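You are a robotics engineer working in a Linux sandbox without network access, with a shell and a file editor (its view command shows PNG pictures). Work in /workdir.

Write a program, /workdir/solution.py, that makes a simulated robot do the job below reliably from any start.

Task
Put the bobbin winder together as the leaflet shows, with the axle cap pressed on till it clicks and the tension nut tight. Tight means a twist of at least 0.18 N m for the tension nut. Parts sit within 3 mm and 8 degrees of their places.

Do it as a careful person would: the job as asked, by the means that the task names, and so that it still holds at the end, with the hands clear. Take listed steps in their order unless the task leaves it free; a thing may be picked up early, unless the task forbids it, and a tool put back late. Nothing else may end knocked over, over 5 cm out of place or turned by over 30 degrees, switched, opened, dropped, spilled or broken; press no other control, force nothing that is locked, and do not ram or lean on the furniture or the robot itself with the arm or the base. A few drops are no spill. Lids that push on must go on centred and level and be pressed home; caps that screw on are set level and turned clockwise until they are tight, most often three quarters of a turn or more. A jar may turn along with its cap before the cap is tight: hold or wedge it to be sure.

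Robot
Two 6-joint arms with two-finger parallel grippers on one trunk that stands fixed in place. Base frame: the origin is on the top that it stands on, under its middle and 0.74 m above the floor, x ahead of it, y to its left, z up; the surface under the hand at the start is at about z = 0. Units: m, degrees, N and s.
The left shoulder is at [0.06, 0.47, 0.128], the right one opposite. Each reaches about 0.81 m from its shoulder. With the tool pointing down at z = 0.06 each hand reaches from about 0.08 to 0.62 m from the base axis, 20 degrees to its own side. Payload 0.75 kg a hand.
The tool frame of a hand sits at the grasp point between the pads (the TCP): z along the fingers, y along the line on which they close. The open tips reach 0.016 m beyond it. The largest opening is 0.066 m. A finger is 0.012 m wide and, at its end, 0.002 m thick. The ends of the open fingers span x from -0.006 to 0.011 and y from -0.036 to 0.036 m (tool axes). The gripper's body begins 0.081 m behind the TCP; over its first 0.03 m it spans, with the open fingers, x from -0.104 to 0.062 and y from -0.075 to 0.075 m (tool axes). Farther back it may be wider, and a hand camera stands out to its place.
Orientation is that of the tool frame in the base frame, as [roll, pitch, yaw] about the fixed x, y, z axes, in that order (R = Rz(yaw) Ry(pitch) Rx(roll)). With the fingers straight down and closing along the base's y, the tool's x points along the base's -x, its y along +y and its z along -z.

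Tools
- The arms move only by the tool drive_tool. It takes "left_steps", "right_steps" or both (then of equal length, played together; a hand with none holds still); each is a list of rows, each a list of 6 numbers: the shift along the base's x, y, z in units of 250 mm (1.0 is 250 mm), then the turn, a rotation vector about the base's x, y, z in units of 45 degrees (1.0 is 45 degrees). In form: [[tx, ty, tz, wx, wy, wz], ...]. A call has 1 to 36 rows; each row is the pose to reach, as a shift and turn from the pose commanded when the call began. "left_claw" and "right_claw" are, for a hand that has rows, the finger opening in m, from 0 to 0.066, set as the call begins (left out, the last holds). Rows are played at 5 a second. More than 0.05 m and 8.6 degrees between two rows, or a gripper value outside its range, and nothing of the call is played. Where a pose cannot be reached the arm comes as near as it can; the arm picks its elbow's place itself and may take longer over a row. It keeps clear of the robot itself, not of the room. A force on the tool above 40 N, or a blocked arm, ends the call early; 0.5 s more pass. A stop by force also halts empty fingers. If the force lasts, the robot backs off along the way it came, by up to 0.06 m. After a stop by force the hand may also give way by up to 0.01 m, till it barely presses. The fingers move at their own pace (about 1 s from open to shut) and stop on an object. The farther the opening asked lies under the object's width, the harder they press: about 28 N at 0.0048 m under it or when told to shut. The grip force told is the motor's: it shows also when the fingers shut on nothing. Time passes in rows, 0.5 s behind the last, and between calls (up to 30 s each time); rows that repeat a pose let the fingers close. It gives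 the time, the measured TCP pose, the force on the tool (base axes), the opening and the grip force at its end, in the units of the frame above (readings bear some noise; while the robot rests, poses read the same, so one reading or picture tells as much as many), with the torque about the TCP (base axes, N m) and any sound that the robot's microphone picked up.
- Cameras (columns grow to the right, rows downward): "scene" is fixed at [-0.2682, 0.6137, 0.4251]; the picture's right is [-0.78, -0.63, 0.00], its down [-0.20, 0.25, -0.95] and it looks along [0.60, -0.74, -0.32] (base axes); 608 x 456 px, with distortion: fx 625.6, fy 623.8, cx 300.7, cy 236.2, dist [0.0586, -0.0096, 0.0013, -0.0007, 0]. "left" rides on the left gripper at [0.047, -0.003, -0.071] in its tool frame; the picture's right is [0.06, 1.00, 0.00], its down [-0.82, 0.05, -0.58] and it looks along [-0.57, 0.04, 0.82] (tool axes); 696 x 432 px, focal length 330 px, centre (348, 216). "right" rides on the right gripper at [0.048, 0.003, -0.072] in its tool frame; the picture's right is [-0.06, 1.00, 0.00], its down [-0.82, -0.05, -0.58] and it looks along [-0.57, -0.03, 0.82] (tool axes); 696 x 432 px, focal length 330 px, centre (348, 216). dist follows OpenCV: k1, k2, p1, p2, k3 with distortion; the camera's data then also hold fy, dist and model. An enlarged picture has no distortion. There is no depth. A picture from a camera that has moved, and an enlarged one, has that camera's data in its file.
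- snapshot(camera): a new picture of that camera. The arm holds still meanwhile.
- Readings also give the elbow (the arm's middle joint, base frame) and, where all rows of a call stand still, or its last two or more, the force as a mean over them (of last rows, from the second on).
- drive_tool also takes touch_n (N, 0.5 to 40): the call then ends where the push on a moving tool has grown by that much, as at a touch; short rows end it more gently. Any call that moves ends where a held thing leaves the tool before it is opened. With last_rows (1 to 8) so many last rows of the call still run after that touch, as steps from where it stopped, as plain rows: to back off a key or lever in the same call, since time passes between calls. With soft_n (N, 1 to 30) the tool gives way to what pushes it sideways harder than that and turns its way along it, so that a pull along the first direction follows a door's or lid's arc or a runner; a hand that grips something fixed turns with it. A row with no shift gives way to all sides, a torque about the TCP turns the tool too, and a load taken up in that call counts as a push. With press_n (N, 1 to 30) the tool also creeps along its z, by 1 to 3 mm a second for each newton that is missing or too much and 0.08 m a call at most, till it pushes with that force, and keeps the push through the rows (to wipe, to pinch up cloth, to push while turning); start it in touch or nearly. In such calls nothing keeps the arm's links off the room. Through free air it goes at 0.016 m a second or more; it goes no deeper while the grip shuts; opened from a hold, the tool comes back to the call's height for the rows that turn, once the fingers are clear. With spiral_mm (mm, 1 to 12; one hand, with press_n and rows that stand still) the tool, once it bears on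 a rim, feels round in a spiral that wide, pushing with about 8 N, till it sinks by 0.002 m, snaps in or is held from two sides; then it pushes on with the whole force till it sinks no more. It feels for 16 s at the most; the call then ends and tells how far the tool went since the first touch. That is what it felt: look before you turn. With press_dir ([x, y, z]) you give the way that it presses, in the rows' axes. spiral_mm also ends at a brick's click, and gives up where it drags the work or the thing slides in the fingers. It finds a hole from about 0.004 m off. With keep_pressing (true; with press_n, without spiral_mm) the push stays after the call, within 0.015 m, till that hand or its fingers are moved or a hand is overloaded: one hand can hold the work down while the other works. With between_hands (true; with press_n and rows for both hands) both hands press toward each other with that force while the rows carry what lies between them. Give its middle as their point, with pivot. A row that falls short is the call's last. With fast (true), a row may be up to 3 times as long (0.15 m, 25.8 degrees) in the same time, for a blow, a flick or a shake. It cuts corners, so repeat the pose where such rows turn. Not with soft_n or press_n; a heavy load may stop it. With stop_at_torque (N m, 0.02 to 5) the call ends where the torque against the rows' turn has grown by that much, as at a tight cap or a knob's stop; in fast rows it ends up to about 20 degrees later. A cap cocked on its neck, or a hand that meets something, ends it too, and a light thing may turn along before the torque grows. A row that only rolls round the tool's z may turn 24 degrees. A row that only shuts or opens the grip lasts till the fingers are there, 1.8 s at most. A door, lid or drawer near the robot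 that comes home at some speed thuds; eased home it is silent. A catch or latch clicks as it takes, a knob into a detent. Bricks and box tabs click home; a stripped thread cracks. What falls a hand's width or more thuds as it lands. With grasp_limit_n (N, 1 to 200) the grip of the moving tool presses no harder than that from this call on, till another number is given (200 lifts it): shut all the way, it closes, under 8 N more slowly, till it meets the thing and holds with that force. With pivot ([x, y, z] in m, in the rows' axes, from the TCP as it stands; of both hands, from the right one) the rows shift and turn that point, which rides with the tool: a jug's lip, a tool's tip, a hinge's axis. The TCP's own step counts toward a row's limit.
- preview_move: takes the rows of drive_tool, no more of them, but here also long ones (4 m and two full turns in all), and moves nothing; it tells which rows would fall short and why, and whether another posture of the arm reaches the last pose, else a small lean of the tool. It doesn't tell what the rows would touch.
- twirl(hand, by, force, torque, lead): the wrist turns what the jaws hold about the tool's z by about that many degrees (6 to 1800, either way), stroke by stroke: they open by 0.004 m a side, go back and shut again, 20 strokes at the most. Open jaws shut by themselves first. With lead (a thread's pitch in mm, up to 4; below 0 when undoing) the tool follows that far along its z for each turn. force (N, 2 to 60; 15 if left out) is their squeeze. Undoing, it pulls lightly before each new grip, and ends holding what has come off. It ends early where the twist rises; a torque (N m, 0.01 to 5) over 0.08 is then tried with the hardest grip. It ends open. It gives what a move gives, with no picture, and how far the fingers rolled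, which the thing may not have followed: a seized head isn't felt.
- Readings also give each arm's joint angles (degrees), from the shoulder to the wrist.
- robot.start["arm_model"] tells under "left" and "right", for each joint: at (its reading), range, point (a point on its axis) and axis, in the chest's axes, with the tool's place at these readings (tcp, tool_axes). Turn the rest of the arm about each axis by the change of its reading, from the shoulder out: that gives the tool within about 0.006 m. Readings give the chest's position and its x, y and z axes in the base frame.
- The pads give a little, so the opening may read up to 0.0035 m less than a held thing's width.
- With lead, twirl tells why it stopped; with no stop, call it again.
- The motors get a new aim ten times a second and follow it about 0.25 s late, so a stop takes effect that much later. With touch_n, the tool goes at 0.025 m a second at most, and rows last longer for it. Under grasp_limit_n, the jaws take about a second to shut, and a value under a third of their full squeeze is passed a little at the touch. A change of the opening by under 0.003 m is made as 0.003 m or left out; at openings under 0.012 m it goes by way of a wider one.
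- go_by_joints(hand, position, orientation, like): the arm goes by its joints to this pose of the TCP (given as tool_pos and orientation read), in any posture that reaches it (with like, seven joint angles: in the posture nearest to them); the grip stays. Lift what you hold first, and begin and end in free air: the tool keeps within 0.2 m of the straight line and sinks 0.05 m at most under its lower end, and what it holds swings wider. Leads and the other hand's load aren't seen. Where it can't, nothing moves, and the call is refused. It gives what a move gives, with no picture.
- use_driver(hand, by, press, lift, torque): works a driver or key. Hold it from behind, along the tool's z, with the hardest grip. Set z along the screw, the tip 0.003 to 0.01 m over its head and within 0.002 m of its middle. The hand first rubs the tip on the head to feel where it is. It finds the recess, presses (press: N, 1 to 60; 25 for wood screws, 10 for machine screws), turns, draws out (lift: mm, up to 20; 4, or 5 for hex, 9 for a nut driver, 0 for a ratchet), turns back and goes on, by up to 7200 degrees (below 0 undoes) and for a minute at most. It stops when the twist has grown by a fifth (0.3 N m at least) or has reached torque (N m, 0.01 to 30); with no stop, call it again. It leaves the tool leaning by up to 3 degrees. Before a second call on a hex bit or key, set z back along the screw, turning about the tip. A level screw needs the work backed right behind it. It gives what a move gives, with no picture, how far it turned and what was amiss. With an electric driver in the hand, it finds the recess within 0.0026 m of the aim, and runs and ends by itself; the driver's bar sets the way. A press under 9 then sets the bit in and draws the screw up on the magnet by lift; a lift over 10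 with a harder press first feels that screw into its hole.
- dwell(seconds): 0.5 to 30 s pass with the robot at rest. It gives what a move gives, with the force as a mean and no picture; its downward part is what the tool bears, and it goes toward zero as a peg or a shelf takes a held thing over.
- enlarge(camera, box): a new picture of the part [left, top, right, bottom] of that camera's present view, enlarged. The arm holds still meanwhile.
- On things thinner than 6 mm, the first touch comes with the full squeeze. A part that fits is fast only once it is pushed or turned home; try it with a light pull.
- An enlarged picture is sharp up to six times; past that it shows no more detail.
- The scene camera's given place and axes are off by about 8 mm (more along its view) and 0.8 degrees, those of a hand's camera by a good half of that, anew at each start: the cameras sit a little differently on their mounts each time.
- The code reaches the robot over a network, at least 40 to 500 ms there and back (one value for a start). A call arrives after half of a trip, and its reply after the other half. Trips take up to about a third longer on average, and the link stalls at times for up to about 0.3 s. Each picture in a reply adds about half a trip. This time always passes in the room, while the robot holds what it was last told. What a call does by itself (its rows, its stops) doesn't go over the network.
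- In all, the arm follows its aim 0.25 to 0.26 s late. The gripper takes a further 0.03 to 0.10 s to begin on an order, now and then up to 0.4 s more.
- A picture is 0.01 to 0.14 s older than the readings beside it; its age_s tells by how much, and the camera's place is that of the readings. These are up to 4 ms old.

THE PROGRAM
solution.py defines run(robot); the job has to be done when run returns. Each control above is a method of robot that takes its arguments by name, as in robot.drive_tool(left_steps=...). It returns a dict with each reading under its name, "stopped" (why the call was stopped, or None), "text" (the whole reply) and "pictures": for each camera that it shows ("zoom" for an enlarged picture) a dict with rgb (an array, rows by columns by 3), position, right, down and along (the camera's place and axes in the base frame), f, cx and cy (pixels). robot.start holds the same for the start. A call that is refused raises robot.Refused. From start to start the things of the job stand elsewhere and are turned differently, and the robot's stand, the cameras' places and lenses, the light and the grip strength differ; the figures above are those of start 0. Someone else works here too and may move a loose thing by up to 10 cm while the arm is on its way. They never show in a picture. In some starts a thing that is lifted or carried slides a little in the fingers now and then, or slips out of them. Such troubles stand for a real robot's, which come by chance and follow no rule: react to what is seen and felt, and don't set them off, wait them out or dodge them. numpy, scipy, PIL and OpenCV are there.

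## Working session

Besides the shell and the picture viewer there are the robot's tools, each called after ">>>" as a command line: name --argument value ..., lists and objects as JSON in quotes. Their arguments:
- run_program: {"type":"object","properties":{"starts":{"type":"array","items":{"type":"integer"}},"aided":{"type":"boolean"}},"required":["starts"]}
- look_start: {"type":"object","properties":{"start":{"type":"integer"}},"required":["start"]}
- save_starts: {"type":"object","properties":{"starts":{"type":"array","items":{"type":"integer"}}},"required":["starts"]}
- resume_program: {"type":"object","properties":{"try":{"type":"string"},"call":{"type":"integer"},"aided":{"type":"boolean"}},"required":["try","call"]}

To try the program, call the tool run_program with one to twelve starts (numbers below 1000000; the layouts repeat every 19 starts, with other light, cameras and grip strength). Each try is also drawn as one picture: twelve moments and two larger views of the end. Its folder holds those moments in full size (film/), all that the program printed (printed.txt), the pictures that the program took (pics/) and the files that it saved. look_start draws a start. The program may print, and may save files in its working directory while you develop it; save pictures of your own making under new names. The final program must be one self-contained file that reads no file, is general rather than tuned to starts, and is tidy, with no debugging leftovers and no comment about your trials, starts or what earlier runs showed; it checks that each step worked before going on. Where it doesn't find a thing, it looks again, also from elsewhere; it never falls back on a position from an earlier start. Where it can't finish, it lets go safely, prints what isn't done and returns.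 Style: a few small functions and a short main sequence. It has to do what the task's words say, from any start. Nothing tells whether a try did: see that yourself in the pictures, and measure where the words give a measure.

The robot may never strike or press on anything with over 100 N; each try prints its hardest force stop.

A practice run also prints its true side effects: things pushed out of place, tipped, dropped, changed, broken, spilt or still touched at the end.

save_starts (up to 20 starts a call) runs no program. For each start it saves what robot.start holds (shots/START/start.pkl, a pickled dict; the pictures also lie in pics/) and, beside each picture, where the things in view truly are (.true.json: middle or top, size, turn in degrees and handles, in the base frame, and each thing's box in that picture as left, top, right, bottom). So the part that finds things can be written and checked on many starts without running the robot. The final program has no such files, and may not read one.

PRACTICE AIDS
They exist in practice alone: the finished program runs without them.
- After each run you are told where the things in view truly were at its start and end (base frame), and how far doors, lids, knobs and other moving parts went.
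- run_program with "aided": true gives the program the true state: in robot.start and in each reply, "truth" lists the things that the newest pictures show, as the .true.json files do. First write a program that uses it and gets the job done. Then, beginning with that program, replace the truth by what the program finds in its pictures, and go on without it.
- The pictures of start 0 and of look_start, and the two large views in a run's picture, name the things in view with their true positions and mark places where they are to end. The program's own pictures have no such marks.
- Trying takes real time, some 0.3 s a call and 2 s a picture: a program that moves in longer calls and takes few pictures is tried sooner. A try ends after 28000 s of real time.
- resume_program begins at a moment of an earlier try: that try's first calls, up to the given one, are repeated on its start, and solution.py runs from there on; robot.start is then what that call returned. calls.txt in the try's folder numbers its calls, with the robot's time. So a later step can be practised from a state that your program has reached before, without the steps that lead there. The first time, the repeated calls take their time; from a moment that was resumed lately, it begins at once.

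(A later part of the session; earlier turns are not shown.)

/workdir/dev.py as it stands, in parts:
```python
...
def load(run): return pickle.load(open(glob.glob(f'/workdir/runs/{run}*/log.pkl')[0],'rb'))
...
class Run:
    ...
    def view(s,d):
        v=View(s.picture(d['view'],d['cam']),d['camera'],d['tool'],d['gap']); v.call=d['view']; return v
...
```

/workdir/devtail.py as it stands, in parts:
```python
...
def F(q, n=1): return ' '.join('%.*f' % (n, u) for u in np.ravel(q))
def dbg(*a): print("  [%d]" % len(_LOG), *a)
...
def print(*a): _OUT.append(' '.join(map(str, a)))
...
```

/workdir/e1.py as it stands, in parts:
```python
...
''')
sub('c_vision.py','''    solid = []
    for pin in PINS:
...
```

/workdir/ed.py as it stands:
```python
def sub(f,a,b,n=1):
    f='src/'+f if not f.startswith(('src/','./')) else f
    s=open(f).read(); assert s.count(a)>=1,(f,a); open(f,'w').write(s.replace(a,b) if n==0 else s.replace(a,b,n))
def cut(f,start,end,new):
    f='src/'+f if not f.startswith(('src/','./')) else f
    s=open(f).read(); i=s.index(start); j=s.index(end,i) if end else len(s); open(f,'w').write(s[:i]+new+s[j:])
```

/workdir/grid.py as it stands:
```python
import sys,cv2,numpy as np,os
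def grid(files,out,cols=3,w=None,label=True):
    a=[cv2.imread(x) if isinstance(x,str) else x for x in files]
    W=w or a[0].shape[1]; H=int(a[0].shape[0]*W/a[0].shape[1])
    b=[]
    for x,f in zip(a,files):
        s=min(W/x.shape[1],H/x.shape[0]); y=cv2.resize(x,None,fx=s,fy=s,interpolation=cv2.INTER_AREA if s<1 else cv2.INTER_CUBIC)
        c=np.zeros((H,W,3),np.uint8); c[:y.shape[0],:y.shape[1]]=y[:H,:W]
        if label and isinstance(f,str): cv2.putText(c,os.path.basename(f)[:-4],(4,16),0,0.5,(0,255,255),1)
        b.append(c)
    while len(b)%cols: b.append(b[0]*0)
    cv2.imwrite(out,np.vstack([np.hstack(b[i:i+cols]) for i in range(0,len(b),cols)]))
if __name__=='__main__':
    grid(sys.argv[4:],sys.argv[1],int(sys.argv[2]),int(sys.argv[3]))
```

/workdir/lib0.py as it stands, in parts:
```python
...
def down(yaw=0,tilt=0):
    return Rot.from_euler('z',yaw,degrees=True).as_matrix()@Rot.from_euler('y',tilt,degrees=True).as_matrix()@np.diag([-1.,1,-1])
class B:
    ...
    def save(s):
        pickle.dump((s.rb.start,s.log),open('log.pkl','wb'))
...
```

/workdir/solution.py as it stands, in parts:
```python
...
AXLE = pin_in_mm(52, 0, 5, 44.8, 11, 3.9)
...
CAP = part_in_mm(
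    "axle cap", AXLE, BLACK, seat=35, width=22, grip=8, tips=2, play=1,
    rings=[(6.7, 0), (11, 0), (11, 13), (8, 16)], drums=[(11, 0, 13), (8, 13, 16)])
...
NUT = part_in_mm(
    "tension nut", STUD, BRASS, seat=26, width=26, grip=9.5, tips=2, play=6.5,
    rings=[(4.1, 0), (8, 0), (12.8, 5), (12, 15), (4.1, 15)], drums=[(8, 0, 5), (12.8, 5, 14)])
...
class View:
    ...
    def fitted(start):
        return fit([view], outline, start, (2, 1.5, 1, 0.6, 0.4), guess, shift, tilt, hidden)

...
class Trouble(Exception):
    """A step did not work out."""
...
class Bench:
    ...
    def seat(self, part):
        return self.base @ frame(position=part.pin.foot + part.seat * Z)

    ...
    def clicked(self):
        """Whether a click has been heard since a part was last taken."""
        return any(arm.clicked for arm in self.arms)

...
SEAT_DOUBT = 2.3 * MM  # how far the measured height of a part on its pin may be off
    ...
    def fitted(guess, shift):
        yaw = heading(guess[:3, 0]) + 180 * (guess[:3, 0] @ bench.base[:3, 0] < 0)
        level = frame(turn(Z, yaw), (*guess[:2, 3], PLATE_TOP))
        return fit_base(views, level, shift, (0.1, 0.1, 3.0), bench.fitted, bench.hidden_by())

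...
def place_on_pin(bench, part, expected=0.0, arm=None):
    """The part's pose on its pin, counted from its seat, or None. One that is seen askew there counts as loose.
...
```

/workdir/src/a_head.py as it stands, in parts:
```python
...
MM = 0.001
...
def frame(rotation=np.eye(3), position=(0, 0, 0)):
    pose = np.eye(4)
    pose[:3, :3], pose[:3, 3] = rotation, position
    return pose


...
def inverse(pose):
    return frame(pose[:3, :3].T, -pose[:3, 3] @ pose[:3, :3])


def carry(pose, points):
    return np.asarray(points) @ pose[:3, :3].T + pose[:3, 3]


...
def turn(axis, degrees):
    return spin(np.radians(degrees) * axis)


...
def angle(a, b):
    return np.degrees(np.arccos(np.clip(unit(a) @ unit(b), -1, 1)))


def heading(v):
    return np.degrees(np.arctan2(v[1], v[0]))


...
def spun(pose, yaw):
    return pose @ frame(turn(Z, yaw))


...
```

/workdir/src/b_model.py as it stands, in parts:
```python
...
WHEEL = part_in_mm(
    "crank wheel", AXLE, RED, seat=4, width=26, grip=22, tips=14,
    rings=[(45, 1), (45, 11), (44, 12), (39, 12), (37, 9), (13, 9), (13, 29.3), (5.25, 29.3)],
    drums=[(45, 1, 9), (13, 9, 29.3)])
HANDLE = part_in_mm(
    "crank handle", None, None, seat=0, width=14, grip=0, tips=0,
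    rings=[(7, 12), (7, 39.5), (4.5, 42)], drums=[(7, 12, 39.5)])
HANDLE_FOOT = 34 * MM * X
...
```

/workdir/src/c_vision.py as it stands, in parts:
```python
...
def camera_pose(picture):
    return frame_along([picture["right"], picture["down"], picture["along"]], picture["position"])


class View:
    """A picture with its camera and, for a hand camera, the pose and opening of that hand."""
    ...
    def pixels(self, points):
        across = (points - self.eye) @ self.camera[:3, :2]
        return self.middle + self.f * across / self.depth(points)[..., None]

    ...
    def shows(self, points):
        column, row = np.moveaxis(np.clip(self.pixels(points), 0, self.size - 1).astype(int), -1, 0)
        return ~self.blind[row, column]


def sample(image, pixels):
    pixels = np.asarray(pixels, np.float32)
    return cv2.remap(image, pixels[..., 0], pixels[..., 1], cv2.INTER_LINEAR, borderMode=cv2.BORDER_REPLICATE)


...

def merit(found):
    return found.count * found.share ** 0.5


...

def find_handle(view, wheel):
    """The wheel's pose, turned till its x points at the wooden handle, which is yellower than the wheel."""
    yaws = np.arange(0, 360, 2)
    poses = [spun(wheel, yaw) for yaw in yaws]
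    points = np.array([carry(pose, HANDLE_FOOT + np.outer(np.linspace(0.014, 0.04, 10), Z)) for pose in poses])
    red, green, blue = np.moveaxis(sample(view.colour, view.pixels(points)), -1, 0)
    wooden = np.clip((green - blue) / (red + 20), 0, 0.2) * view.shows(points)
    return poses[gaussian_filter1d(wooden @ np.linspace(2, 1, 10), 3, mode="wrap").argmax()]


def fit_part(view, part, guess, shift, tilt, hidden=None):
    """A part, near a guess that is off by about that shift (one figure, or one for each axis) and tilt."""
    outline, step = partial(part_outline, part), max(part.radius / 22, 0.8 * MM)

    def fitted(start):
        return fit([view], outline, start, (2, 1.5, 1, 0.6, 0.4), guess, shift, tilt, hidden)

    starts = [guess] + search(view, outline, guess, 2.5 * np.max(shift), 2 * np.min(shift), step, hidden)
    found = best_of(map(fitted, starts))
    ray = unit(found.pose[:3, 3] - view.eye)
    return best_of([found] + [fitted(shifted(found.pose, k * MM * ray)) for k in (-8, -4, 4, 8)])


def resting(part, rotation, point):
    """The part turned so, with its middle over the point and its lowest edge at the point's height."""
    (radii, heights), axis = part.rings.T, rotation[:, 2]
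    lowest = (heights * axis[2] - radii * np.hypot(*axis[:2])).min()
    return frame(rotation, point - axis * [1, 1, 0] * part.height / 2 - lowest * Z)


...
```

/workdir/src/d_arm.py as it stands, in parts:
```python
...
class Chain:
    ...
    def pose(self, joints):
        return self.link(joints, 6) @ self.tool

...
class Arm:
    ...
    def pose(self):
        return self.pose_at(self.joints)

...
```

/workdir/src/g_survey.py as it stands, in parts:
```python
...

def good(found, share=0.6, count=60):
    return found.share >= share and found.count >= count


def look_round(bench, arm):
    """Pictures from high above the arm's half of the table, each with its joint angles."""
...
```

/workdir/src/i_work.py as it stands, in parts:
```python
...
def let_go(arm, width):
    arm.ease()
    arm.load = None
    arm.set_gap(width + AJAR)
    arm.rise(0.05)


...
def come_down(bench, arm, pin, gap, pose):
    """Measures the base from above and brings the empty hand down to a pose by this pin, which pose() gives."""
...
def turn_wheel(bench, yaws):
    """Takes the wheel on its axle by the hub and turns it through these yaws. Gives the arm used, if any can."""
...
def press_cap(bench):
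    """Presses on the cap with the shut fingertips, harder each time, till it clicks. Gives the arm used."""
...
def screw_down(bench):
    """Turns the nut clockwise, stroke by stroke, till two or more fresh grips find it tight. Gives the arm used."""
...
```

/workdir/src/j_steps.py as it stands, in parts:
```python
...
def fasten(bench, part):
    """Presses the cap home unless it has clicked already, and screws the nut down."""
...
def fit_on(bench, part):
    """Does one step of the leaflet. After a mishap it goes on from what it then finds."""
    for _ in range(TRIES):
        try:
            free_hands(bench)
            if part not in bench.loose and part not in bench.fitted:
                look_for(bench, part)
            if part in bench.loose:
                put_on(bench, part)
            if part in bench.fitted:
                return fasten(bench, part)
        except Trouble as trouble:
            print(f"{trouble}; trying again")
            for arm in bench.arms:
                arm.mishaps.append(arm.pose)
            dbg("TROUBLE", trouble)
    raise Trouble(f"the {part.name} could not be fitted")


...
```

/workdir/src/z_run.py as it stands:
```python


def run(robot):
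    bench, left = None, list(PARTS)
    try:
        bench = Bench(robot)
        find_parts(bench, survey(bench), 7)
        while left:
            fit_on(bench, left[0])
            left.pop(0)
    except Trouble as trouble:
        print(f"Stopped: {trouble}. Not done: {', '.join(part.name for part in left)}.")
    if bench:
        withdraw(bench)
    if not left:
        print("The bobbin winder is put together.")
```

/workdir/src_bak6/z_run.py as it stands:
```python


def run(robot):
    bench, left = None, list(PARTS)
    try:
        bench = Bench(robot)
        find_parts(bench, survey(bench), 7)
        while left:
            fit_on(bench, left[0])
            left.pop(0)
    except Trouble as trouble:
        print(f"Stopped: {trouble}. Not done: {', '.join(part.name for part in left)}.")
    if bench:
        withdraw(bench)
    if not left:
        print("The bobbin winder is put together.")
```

View /workdir/m155.png

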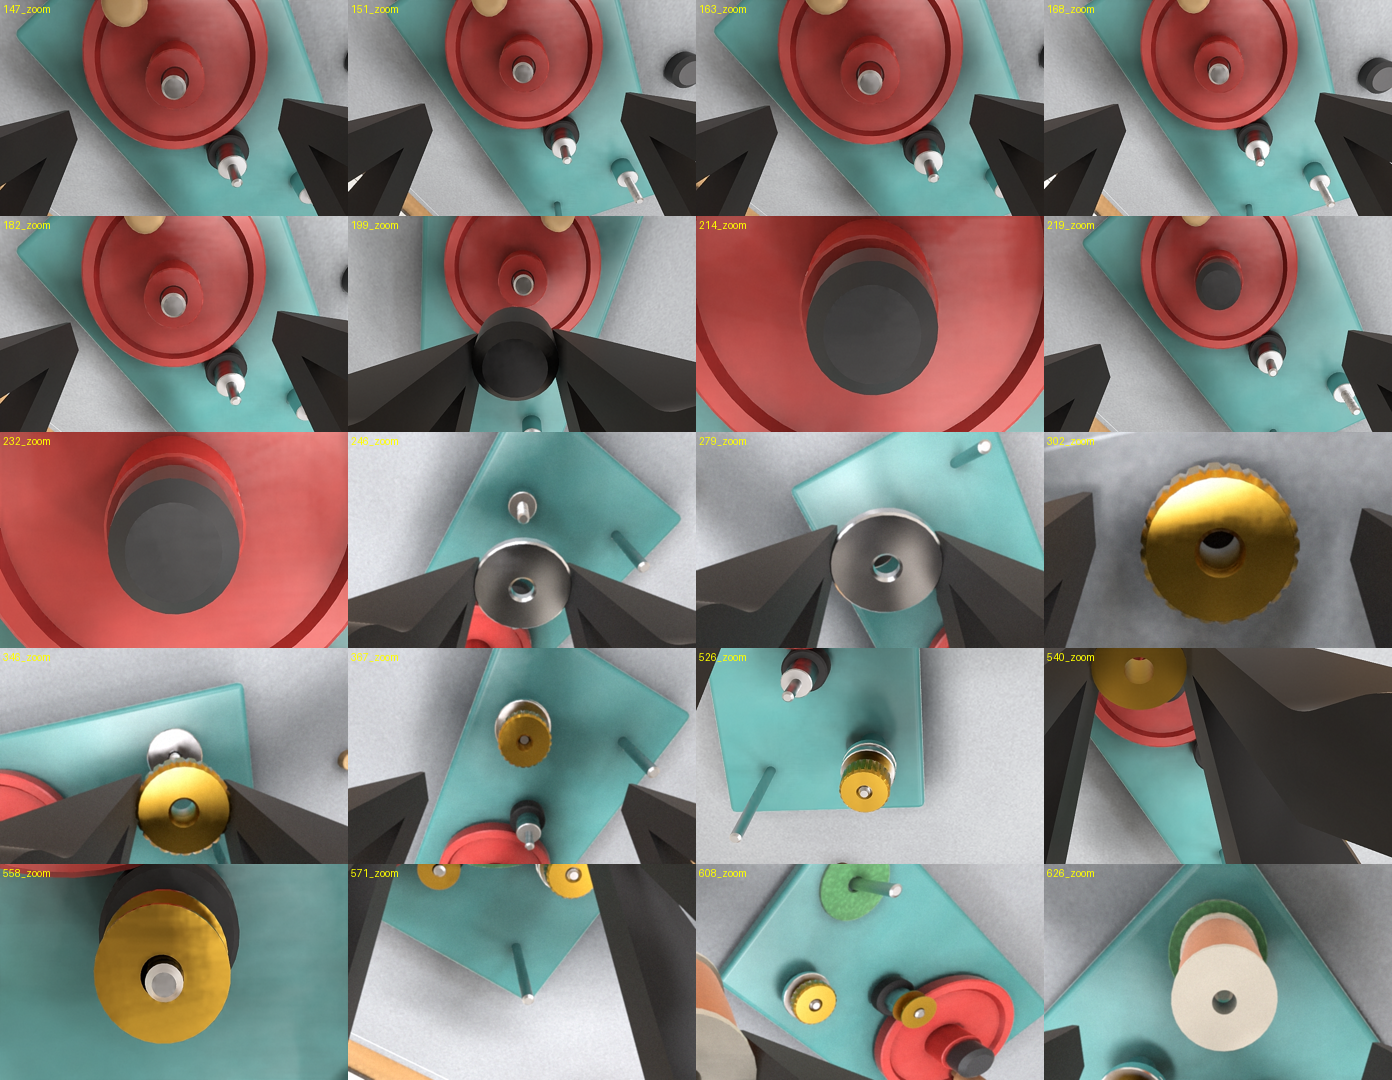

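```bash
cd /workdir && python3 - <<'E'
from PIL import Image, ImageDraw
names="150_right 167_right 147_zoom 182_zoom".split()
W,H=696,432
im=Image.new('RGB',(W*2,H*2))
for i,n in enumerate(names):
    p=Image.open(f'runs/041_start155/pics/{n}.png').resize((W,H)); ImageDraw.Draw(p).text((3,3),n,fill='yellow'); im.paste(p,(W*(i%2),H*(i//2)))
im.save('m155b.png')
E
cat runs/041_start155/pics/147_zoom.json; echo; cat dev.py | head -80; cat build.py
```

```text
{"position": [0.2751, -0.1195, 0.188], "right": [-0.8469, 0.5266, 0.074], "down": [0.4766, 0.6899, 0.5448], "along": [0.2358, 0.4967, -0.8352], "f": 528.1, "cx": 355.2, "cy": 345.6, "age_s": 0.03}
import glob,pickle,os
exec(''.join(open(f).read() for f in sorted(glob.glob('/workdir/src/[a-y]_*.py'))))
from grid import grid
def load(run): return pickle.load(open(glob.glob(f'/workdir/runs/{run}*/log.pkl')[0],'rb'))
def rpose(r,h): return frame(Rotation.from_euler('xyz',r[h+'_orientation'],degrees=True).as_matrix(),r[h+'_tool_pos'])
def mount_of(st,h):
    m=st['arm_model'][h]
    return inverse(frame(Rotation.from_matrix(np.array(m['tool_axes']).T).as_matrix(),st[h+'_tool_pos']))@camera_pose(st['pictures'][h])
_off={}
def offset_of(st,h):
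    key=(id(st),h)
    if key not in _off:
        v=mkview(st['pictures'][h],st,h,st[h+'_finger_gap'],False); f=fit_fingers(v,v.tool0,v.gap)
        _off[key]=(inverse(v.camera)@f.pose,st,f.share)
    return _off[key][0]
def mkview(pic,st,h,gap=0.066,mask=True):
    cam=camera_pose(pic); tool=cam@inverse(mount_of(st,h))
    if mask: cam=tool@inverse(offset_of(st,h))
    v=View(pic,cam,tool,gap)
    if not mask: v.tool0=v.tool; v.tool=None
    return v
def draw(v,pts,scale=1,col=(0,0,255),im=None):
    if im is None: im=cv2.resize(v.rgb[...,::-1],None,fx=scale,fy=scale,interpolation=cv2.INTER_CUBIC)
    for p in pts:
        if np.all(abs(p)<3000): cv2.circle(im,tuple(((p+.5)*scale*16-8).astype(int)),14,col,-1,cv2.LINE_AA,4)
    return im
def show(v,outline,pose,scale=1,hidden=None,**k): return draw(v,v.pixels(placed_outline(v,outline,pose,hidden)[0]),scale,**k)
F=lambda q,n=1:' '.join('%6.*f'%(n,u) for u in np.ravel(q))
def dbg(*a): pass
class Run:
    def __init__(s,name):
        s.dir=sorted(glob.glob(f'/workdir/runs/{name}*'))[0] if not os.path.isdir(name) else name
        s.start,s.log,s.trace=pickle.load(open(s.dir+'/log.pkl','rb'))
        fs=sorted((f for f in glob.glob(s.dir+'/pics/*.png') if not os.path.basename(f).startswith('000')),key=lambda f:int(os.path.basename(f).split('_')[0]))
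        ns=[n for n,c in enumerate(s.log,1) if c[2]['pictures']]; s.files=dict(zip(ns,fs))
        if len(ns)!=len(fs): print('picture count',len(ns),len(fs))
    def picture(s,n,cam=None):
        if n==0: return s.start['pictures'][cam]
        c,p=list(s.log[n-1][2]['pictures'].items())[0]
        return {**p,'rgb':np.ascontiguousarray(cv2.imread(s.files[n])[...,::-1])}
    def view(s,d):
        v=View(s.picture(d['view'],d['cam']),d['camera'],d['tool'],d['gap']); v.call=d['view']; return v
    def revive(s,x):
        if isinstance(x,dict) and 'view' in x: return s.view(x)
        if isinstance(x,dict): return {s.revive(k):s.revive(v) for k,v in x.items()}
        if isinstance(x,str) and x.startswith('part:'): return [p for p in PARTS if p.name==x[5:]][0]
        if isinstance(x,list): return [s.revive(v) for v in x]
        return x
import sys,glob
# build.py final | dev | main_x.py
mode=sys.argv[1]
s=''.join(open(f).read() for f in sorted(glob.glob('src/[a-y]_*.py')))
s+=open(mode).read() if mode.endswith('.py') else open('src/z_run.py').read()
import re
s=re.sub(r'\n+(# -{20})',r'\n\n\n\1',s)
if mode=='final': s=''.join(l for l in s.splitlines(True) if not l.strip().startswith('dbg('))
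else: s+=open('devtail.py').read()
if len(sys.argv)>2:
    import pickle,base64
    d=glob.glob(f'runs/{sys.argv[2]}*')[0]; start=pickle.load(open((glob.glob(f'runs/{sys.argv[4]}*')[0] if len(sys.argv)>4 else d)+'/log.pkl','rb'))[0]
    start={k:start[k] for k in('arm_model','chest position','pictures')}
    for p in start['pictures'].values(): p.pop('rgb')
    s+='_RESUME = %r\n'%base64.b64encode(pickle.dumps((pickle.load(open(d+'/states.pkl','rb'))[int(sys.argv[3])],start)))
open('solution.py','w').write(s); compile(s,'solution.py','exec'); print(len(s.splitlines()),'lines')
```

View /workdir/m155b.png

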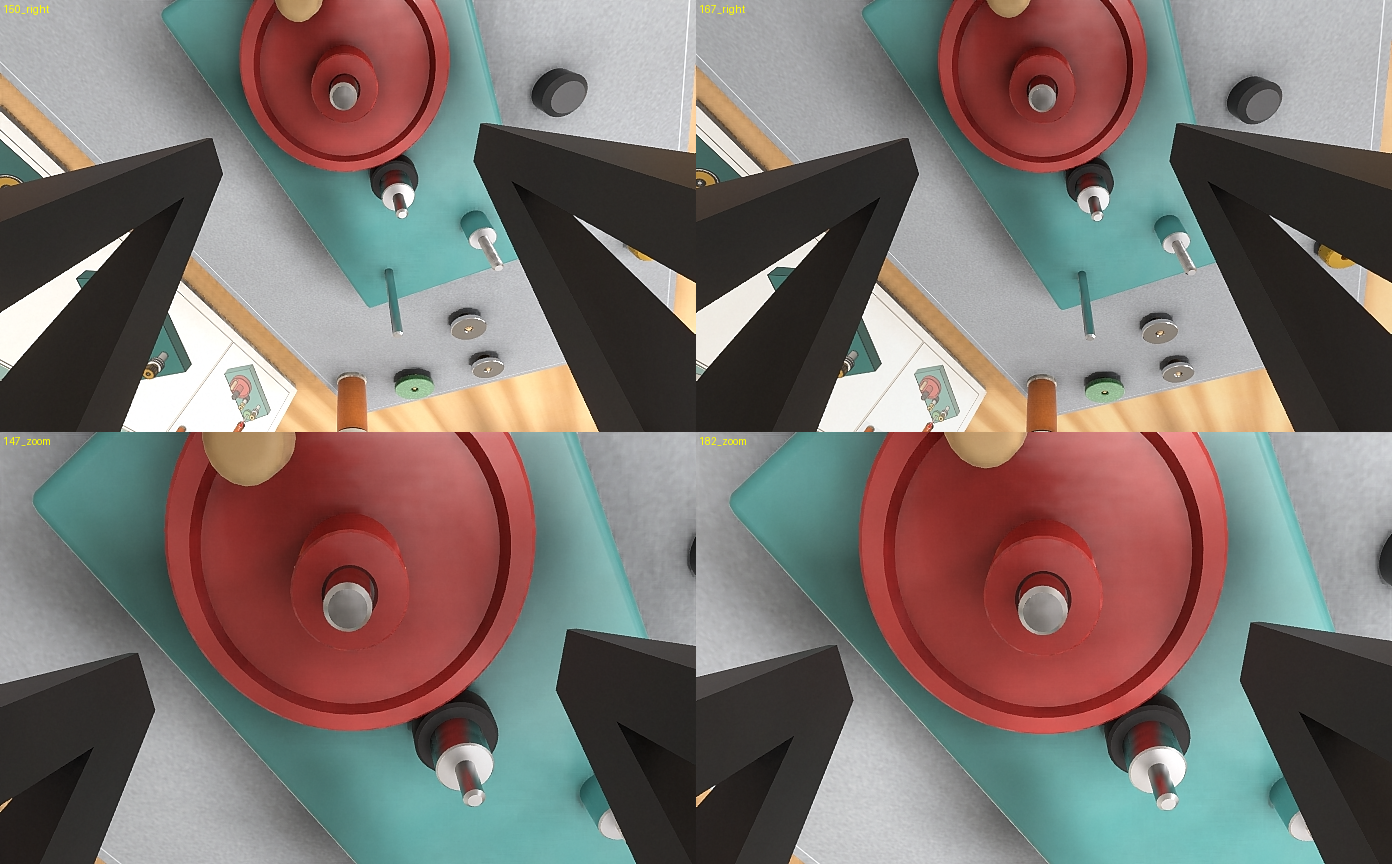

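```bash
cd /workdir && cp -r src src_bak7 && cp solution.py solution_041.py; cat devtail.py; cat showfits.py | head -40; ls runs | grep -c "^0[34]"; nproc
```

```text
# ================================================================ development wrapper (not part of the final program)
import pickle as _pickle, traceback as _tb, time as _time
_LOG, _TRACE, _BENCH, _STATES = [], [], [], {}
_bench_init = Bench.__init__
def _binit(self, robot):
    _bench_init(self, robot); _BENCH.append(self)
Bench.__init__ = _binit
def _state():
    b = _BENCH[0]
    return _pickle.loads(_pickle.dumps(dict(arms=[{k: v for k, v in vars(a).items() if k not in ('robot', 'chain', 'lens', 'load', 'lookout_sides')} | {'load': a.load and a.load.name} for a in b.arms], pegs=b.pegs, base=b.base, board=b.board,
                loose={p.name: v for p, v in b.loose.items()}, fitted=[p.name for p in b.fitted])))
def resumed(robot):
    import base64
    st, start = _pickle.loads(base64.b64decode(_RESUME)); b = Bench.__new__(Bench); b.arms = []; P = {p.name: p for p in PARTS}
    for d in st['arms']:
        a = Arm.__new__(Arm); vars(a).update(d); a.load = P.get(d.get('load')); a.robot = robot; a.clicked = False; a.mishaps = d.get("mishaps", []); a.lookout_sides = cycle((0.2, 0.11, 0.29)); a.lens = {**start['pictures'][a.name], 'rgb': np.zeros((432, 696, 3), np.uint8)}
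        a.chain = Chain(start['arm_model'][a.name], frame(position=start['chest position'])); b.arms.append(a)
    b.base, b.board, b.loose, b.fitted = st['base'], st['board'], {P[n]: v for n, v in st['loose'].items()}, [P[n] for n in st['fitted']]
    b.pegs = st.get('pegs', []); b.searched = {p: [] for p in PARTS}; b.offered = set(PARTS); _BENCH.append(b)
    return b
_view_init = View.__init__
def _init(self, picture, *a, **k):
    _view_init(self, picture, *a, **k); self.call = picture.get("call", 0); self.cam_name = picture.get("cam_name")
View.__init__ = _init
def _plain(x):
    if isinstance(x, View): return dict(view=x.call, cam=x.cam_name, camera=x.camera, tool=x.tool, gap=x.gap, f=x.f, middle=x.middle)
    if isinstance(x, Part): return "part:" + x.name
    if isinstance(x, Arm): return "arm:" + x.name
    if isinstance(x, dict): return {_plain(k) if isinstance(k, Part) else k: _plain(v) for k, v in x.items()}
    if isinstance(x, (list, tuple)): return [_plain(v) for v in x]
    if isinstance(x, (np.ndarray, float, int, str, bool, type(None), np.generic)): return x
    return str(type(x))
def _traced(name):
    f = globals().get(name)
    if f is None: return
    def g(*a, **k):
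        t = _time.process_time(); r = f(*a, **k)
        _TRACE.append((name, len(_LOG), _plain(a), _plain(k), _plain(r), _time.process_time() - t)); return r
    globals()[name] = g
for _n in ("fit_part", "fit_base", "fit_held", "find_base", "spot_parts"): _traced(_n)
class _Robot:
    def __init__(s, r):
        s._r = r; s.start = r.start; s.Refused = r.Refused
        for c, p in r.start.get("pictures", {}).items(): p["cam_name"] = c
    def __getattr__(s, n):
        def call(**k):
            if _BENCH: _STATES[len(_LOG)] = _state()
            r = getattr(s._r, n)(**k)
            for c, p in r.get("pictures", {}).items(): p["call"] = len(_LOG) + 1; p["cam_name"] = c
            _LOG.append((n, k, {**r, "pictures": {c: {a: b for a, b in p.items() if a != "rgb"} for c, p in r.get("pictures", {}).items()}}))
            return r
        return call
def F(q, n=1): return ' '.join('%.*f' % (n, u) for u in np.ravel(q))
def dbg(*a): print("  [%d]" % len(_LOG), *a)
_run = run
def run(robot):
    try: _run(_Robot(robot))
    except Exception: print(_tb.format_exc())
    finally: _pickle.dump((robot.start, _LOG, _TRACE), open("log.pkl", "wb")); _pickle.dump(_STATES, open("states.pkl", "wb"))
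_print = print
_OUT = []
def print(*a): _OUT.append(' '.join(map(str, a)))
_run2 = run
def run(robot):
    try: _run2(robot)
    finally:
        open('dbg.txt', 'w').write('\n'.join(_OUT) + '\n')
        _print('\n'.join(l[:150] for l in _OUT if not l.startswith('  [')))
import sys
from dev import *
# showfits.py run cols width call[:k]...
r=Run(sys.argv[1]); ims=[]
for w in sys.argv[4:]:
    n0,*k0=map(int,w.split(':')); T=[t for t in r.trace if t[1]==n0 and t[0] in('fit_part','fit_base')]
    for name,n,a,k,res,t in [T[i] for i in k0] if k0 else T:
        a=r.revive(a)
        for v in ([a[0]] if name=='fit_part' else a[0]):
            o=partial(part_outline,a[1]) if name=='fit_part' else partial(base_outline,fitted=a[4] if len(a)>4 else ())
            im=show(v,o,res[0]); cv2.putText(im,'%d/%d %.2f %d'%(n,v.call,res[1],res[-2]),(5,22),0,.7,(0,255,255),2); ims.append(im)
grid(ims[:18],'v/a.png',int(sys.argv[2]),int(sys.argv[3]))
108
2
```

```bash
cd /workdir && cat > th.py <<'E'
import sys,time
from dev import *
for name in sys.argv[1:]:
    r=Run(name); out=[]
    for fn,n,a,k,res,t in r.trace:
        if fn!='fit_part' or a[1]!='part:crank wheel' or res[1]<0.4 or res[3]<30: continue
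        if a[0]['gap']<0.03 and a[0]['gap']>0.02: continue
        if angle(res[0][:3,2],Z)>10: continue
        if out and out[-1][0]==n: continue
        v=r.view(a[0]); w=find_handle(v,res[0])
        g=w@frame(position=HANDLE_FOOT)
        f=fit_part(v,HANDLE,g,np.array([3,3,0.5])*MM,0.5)
        q=carry(inverse(w),f.pose[:3,3])
        pts=carry(g,np.outer(np.linspace(0.014,0.04,10),Z))
        out.append((n,'%d: y%.0f d%+.0f r%.0f s%.2f/%d v%d'%(n,heading(w[:3,0]),heading(q),np.hypot(*q[:2])/MM,f.share,f.count,v.shows(pts).sum())))
    print(name[-3:],' | '.join(o[1] for o in out))
E
python3 th.py 040_start123 040_start125 040_start126 040_start129 040_start130 040_start131 040_start132 040_start133 040_start135 040_start138 040_start141 040_start143 039_start113 039_start114 039_start117 039_start118
```

```text
123 33: y-68 d-2 r34 s0.62/68 v10 | 88: y-72 d+2 r34 s0.75/77 v10 | 90: y-70 d-0 r34 s0.60/32 v10 | 114: y15 d+2 r34 s0.53/34 v10
125 34: y-55 d-0 r34 s0.65/72 v10 | 99: y-55 d-1 r34 s0.68/73 v10 | 101: y-55 d-1 r34 s0.59/64 v10 | 124: y-90 d-1 r34 s0.67/52 v10
126 34: y159 d+2 r34 s0.60/66 v10 | 93: y163 d-1 r34 s0.63/67 v10 | 95: y165 d-3 r34 s0.63/67 v10 | 120: y163 d-1 r34 s0.68/71 v10
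129 34: y11 d+1 r34 s0.72/79 v10 | 96: y11 d+0 r34 s0.60/64 v10 | 98: y11 d+0 r34 s0.58/62 v10 | 116: y169 d+1 r34 s0.58/64 v10 | 119: y171 d+1 r34 s0.57/62 v10 | 121: y171 d+0 r34 s0.67/72 v10 | 151: y173 d+2 r34 s0.55/61 v10 | 154: y177 d-0 r34 s0.56/60 v10 | 156: y175 d+1 r34 s0.69/74 v10 | 185: y171 d+4 r34 s0.72/77 v10
130 34: y-179 d+1 r34 s0.55/60 v10 | 117: y-178 d-1 r35 s0.57/63 v10 | 120: y180 d+1 r34 s0.65/70 v10 | 122: y180 d+1 r34 s0.69/74 v10 | 146: y4 d+2 r34 s0.66/71 v10
131 33: y94 d-1 r34 s0.61/67 v10 | 93: y94 d-1 r34 s0.57/62 v10 | 95: y92 d+1 r34 s0.58/64 v10 | 120: y-89 d-1 r34 s0.62/68 v10
132 34: y76 d-2 r35 s0.65/72 v10 | 102: y74 d+0 r34 s0.66/73 v10 | 104: y74 d+1 r35 s0.61/67 v10 | 128: y-90 d-0 r34 s0.69/76 v10
133 34: y-129 d-0 r34 s0.64/70 v10 | 114: y-127 d-2 r34 s0.74/77 v10 | 116: y-127 d-3 r35 s0.58/57 v10 | 140: y129 d+1 r34 s0.69/72 v10
135 33: y-89 d-1 r34 s0.51/56 v10 | 138: y-89 d-1 r34 s0.61/58 v10 | 140: y-89 d-1 r34 s0.64/69 v10 | 172: y-173 d-1 r34 s0.59/64 v10 | 189: y-179 d-1 r34 s0.67/58 v10
138 33: y9 d+0 r35 s0.70/78 v10 | 92: y9 d-0 r34 s0.64/70 v10 | 94: y9 d-0 r35 s0.53/58 v10 | 118: y177 d+0 r34 s0.61/67 v10
141 34: y-86 d-3 r34 s0.65/72 v10 | 114: y-88 d-1 r34 s0.68/42 v10 | 116: y-86 d-3 r34 s0.74/75 v10 | 136: y178 d-1 r34 s0.81/46 v10
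143 34: y-88 d-2 r34 s0.68/74 v10 | 94: y-88 d-2 r34 s0.69/75 v10 | 96: y-88 d-2 r34 s0.69/74 v10 | 118: y-24 d-2 r34 s0.68/73 v10
113 34: y75 d-1 r35 s0.66/73 v10 | 93: y73 d+1 r34 s0.62/68 v10 | 95: y73 d+1 r35 s0.63/69 v10 | 117: y-90 d+1 r34 s0.65/72 v10
114 34: y-129 d-0 r34 s0.67/74 v10 | 104: y-127 d-3 r34 s0.68/71 v10 | 106: y-127 d-3 r34 s0.69/54 v10 | 130: y131 d-1 r34 s0.74/78 v10
117 34: y-108 d-1 r34 s0.66/73 v10 | 93: y-108 d-2 r34 s0.65/71 v10 | 95: y-108 d-2 r34 s0.69/75 v10 | 115: y-88 d-1 r34 s0.69/75 v10
118 34: y148 d+0 r34 s0.64/70 v10 | 95: y150 d-1 r34 s0.56/60 v10 | 97: y148 d+1 r34 s0.65/70 v10 | 117: y-90 d+2 r34 s0.61/64 v10
```

```bash
cd /workdir && cat > th2.py <<'E'
import json
from dev import *
for n in ('147_zoom','151_zoom','163_zoom','168_zoom','182_zoom','150_right','199_zoom'):
    p=json.load(open(f'runs/041_start155/pics/{n}.json')); p['rgb']=np.ascontiguousarray(cv2.imread(f'runs/041_start155/pics/{n}.png')[...,::-1])
    v=View(p,camera_pose(p))
    w=fit_part(v,WHEEL,frame(turn(Z,-90),(0.292,-0.074,0.030)),0.008,5.0)
    h=find_handle(v,w.pose); g=h@frame(position=HANDLE_FOOT)
    f=fit_part(v,HANDLE,g,np.array([3,3,0.5])*MM,0.5); q=carry(inverse(h),f.pose[:3,3])
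    pts=carry(g,np.outer(np.linspace(0.014,0.04,10),Z))
    print(n,'wheel %.2f'%w.share,'y%.0f d%+.0f r%.1f s%.2f/%d v%d'%(heading(h[:3,0]),heading(q),np.hypot(*q[:2])/MM,f.share,f.count,v.shows(pts).sum()))
E
python3 th2.py
```

```text
147_zoom wheel 0.81 y-82 d-7 r34.0 s0.70/38 v10
151_zoom wheel 0.84 y-76 d-13 r34.0 s0.80/36 v10
163_zoom wheel 0.83 y-80 d-14 r34.0 s0.71/29 v10
168_zoom wheel 0.84 y-78 d-4 r40.8 s0.32/9 v10
182_zoom wheel 0.82 y-90 d-14 r34.0 s0.81/34 v10
150_right wheel 0.41 y-78 d-11 r34.6 s0.77/34 v10
199_zoom wheel 0.70 y-116 d+12 r34.0 s0.72/34 v10
```

```bash
cd /workdir && python3 - <<'E'
from ed import *
import re
s=open('src/c_vision.py').read()
i=s.index('def find_handle('); j=s.index('def fit_part(')
k=s.index('def resting(')
new='''def find_handle(view, wheel):
    """The wheel's pose, turned till its x points at the wooden handle, which is yellower than the wheel."""
    poses = [spun(wheel, yaw) for yaw in range(0, 360, 2)]
    points = np.array([carry(pose, HANDLE_FOOT + np.outer(np.linspace(0.014, 0.04, 10), Z)) for pose in poses])
    red, green, blue = np.moveaxis(sample(view.colour, view.pixels(points)), -1, 0)
    wooden = np.clip((green - blue) / (red + 20), 0, 0.2) * view.shows(points)
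    rough = poses[gaussian_filter1d(wooden @ np.linspace(2, 1, 10), 3, mode="wrap").argmax()]
    handle = fit_part(view, HANDLE, rough @ frame(position=HANDLE_FOOT), np.array([3, 3, 0.5]) * MM, 0.5)
    return spun(rough, heading(carry(inverse(rough), handle.pose[:3, 3]))) if good(handle, 0.45, 25) else rough


'''
s=s[:i]+s[j:k]+new+s[k:]
open('src/c_vision.py','w').write(s)
sub('g_survey.py','''def good(found, share=0.6, count=60):
    return found.share >= share and found.count >= count


''','')
sub('c_vision.py','''def merit(found):''','''def good(found, share=0.6, count=60):
    return found.share >= share and found.count >= count


def merit(found):''')
E
grep -n "def put_on" -A52 src/j_steps.py; grep -n "def turn_wheel" -A16 src/i_work.py
```

```text
29:def put_on(bench, part):
30-    """Takes the part to its pin or, if no hand can do that in one go, to a better place."""
31-    plan = best_plan(bench, part, bench.loose[part], bench.seat(part))
32-    dbg("PLAN", part.name, plan and (plan.arm.name, plan.yaw, plan.lean, F(plan.effort)))
33-    if plan is None:
34-        plan = best_pick(bench, part, bench.loose[part])
35-        dbg("PICK", part.name, plan and (plan.arm.name, plan.yaw, plan.lean, F(plan.effort)))
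36-        if plan is None:
37-            del bench.loose[part]
38-            raise Trouble(f"no hand can take the {part.name}")
39-        take(bench, part, plan)
40-        return set_down(bench, plan.arm)
41-    take(bench, part, plan)
42-    slip_on(bench, plan.arm)
43-    place = place_on_pin(bench, part, part.play, plan.arm)
44-    if place is None:
45-        raise Trouble(f"the {part.name} does not sit right")
46-    bench.fitted.append(part)
47-    if part is WHEEL:
48-        aim_handle(bench, place)
49-
50-
51-def aim_handle(bench, place):
52-    """Turns the wheel on its axle, by up to 60 degrees a grip, till its handle points as in the leaflet."""
53-    for _ in range(5):
54-        astray = heading(place[:3, 0])
55-        dbg("HANDLE", F(astray))
56-        yaws = np.linspace(astray, astray - np.clip(astray, -60, 60), 12)
57-        if abs(astray) <= 5 or not (arm := turn_wheel(bench, yaws)):
58-            break
59-        place = place_on_pin(bench, WHEEL, 0.0, arm)
60-        if place is None:
61-            bench.fitted.remove(WHEEL)
62-            raise Trouble("the crank wheel does not sit right")
63-    if abs(heading(place[:3, 0])) > 8:
64-        print("The crank handle points another way than in the leaflet.")
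65-
66-
67-def fasten(bench, part):
68-    """Presses the cap home unless it has clicked already, and screws the nut down."""
69-    if part is NUT or part is CAP and not bench.clicked():
70-        place = place_on_pin(bench, part, 0.0, screw_down(bench) if part is NUT else press_cap(bench))
71-        if place is None:
72-            bench.fitted.remove(part)
73-        if place is None or place[2, 3] > SEAT_DOUBT:
74-            raise Trouble(f"the {part.name} is not right down")
75-
76-
77-def fit_on(bench, part):
78-    """Does one step of the leaflet. After a mishap it goes on from what it then finds."""
79-    for _ in range(TRIES):
80-        try:
81-            free_hands(bench)
113:def turn_wheel(bench, yaws):
114-    """Takes the wheel on its axle by the hub and turns it through these yaws. Gives the arm used, if any can."""
115-    def grasp(yaw):
116-        return grasp_pose(bench, WHEEL, spun(bench.seat(WHEEL), yaw), plan.yaw, plan.lean)
117-
118-    plan = best_plan(bench, WHEEL, spun(bench.seat(WHEEL), yaws[0]), spun(bench.seat(WHEEL), yaws[-1]), turns=[0])
119-    if plan is None:
120-        return None
121-    come_down(bench, plan.arm, AXLE, WHEEL.width + plan.spare, partial(grasp, yaws[0]))
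122-    plan.arm.set_gap(0)
123-    if plan.arm.grips(WHEEL):
124-        plan.arm.sweep(map(grasp, yaws))
125-    let_go(plan.arm, WHEEL.width)
126-    return plan.arm
127-
128-
129-def press_cap(bench):
```

```bash
cd /workdir && python3 - <<'E'
from ed import *
cut('j_steps.py','''    place = place_on_pin(bench, part, part.play, plan.arm)
    if place is None:
        raise Trouble(f"the {part.name} does not sit right")''','def fit_on(','''    if place_on_pin(bench, part, part.play, plan.arm) is None:
        raise Trouble(f"the {part.name} does not sit right")
    bench.fitted.append(part)


def check_seated(bench, part, arm=None):
    """Checks that a fitted part is right down on its seat. Gives its pose, counted from there."""
    place = place_on_pin(bench, part, 0.0, arm)
    if place is None:
        bench.fitted.remove(part)
    if place is None or place[2, 3] > SEAT_DOUBT:
        raise Trouble(f"the {part.name} is not right down")
    return place


def aim_handle(bench):
    """Turns the wheel on its axle, by up to 60 degrees a grip, till its handle points as in the leaflet."""
    for _ in range(6):
        astray = heading(check_seated(bench, WHEEL)[:3, 0])
        dbg("HANDLE", F(astray))
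        if abs(astray) <= 4 or not turn_wheel(bench, np.linspace(astray, astray - np.clip(astray, -60, 60), 12)):
            break
    if abs(astray) > 8:
        print("The crank handle points another way than in the leaflet.")


def finish(bench, part):
    """Aims the wheel's handle, presses the cap home unless it has clicked already, and screws the nut down."""
    if part is WHEEL:
        aim_handle(bench)
    elif part is CAP and not bench.clicked():
        check_seated(bench, CAP, press_cap(bench))
    elif part is NUT:
        check_seated(bench, NUT, screw_down(bench))


''')
sub('j_steps.py','return fasten(bench, part)','return finish(bench, part)')
sub('i_work.py','turns it through these yaws. Gives the arm used, if any can."""','turns it through these yaws. Tells whether a hand can."""')
sub('i_work.py','''    if plan is None:
        return None
    come_down(bench, plan.arm, AXLE, WHEEL''','''    if plan is None:
        return False
    come_down(bench, plan.arm, AXLE, WHEEL''')
sub('i_work.py','''    let_go(plan.arm, WHEEL.width)
    return plan.arm''','''    let_go(plan.arm, WHEEL.width)
    return True''')
E
python3 build.py final && python3 lint.py | tail -5; awk 'length>120' solution.py; sed -i 's/^    h=find_handle.*$/    h=find_handle(v,w.pose); g=h@frame(position=HANDLE_FOOT)/' th2.py; python3 th2.py; grep -n "def find_handle" -A12 solution.py
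```

```text
1774 lines
Bench unused methods []
attrs only stored set()
board_outline unused {'eye'}
fit_fingers unused {'eye'}
170 [(20, 'calibrate'), (21, 'identify'), (21, 'nearest_edges'), (21, 'place_on_pin'), (23, 'screw_down'), (25, 'slip_on'), (28, 'fit'), (28, 'take')]
147_zoom wheel 0.81 y-89 d-0 r34.0 s0.69/38 v7
151_zoom wheel 0.84 y-89 d-0 r34.0 s0.80/35 v0
163_zoom wheel 0.83 y-94 d-1 r34.0 s0.74/28 v0
168_zoom wheel 0.84 y-78 d-4 r40.8 s0.32/9 v10
182_zoom wheel 0.82 y-104 d-0 r34.1 s0.79/33 v0
150_right wheel 0.41 y-89 d-0 r34.6 s0.79/34 v0
199_zoom wheel 0.70 y-104 d+0 r34.0 s0.72/34 v0
551:def find_handle(view, wheel):
552-    """The wheel's pose, turned till its x points at the wooden handle, which is yellower than the wheel."""
553-    poses = [spun(wheel, yaw) for yaw in range(0, 360, 2)]
554-    points = np.array([carry(pose, HANDLE_FOOT + np.outer(np.linspace(0.014, 0.04, 10), Z)) for pose in poses])
555-    red, green, blue = np.moveaxis(sample(view.colour, view.pixels(points)), -1, 0)
556-    wooden = np.clip((green - blue) / (red + 20), 0, 0.2) * view.shows(points)
557-    rough = poses[gaussian_filter1d(wooden @ np.linspace(2, 1, 10), 3, mode="wrap").argmax()]
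558-    handle = fit_part(view, HANDLE, rough @ frame(position=HANDLE_FOOT), np.array([3, 3, 0.5]) * MM, 0.5)
559-    return spun(rough, heading(carry(inverse(rough), handle.pose[:3, 3]))) if good(handle, 0.45, 25) else rough
560-
561-
562-def resting(part, rotation, point):
563-    """The part turned so, with its middle over the point and its lowest edge at the point's height."""
```

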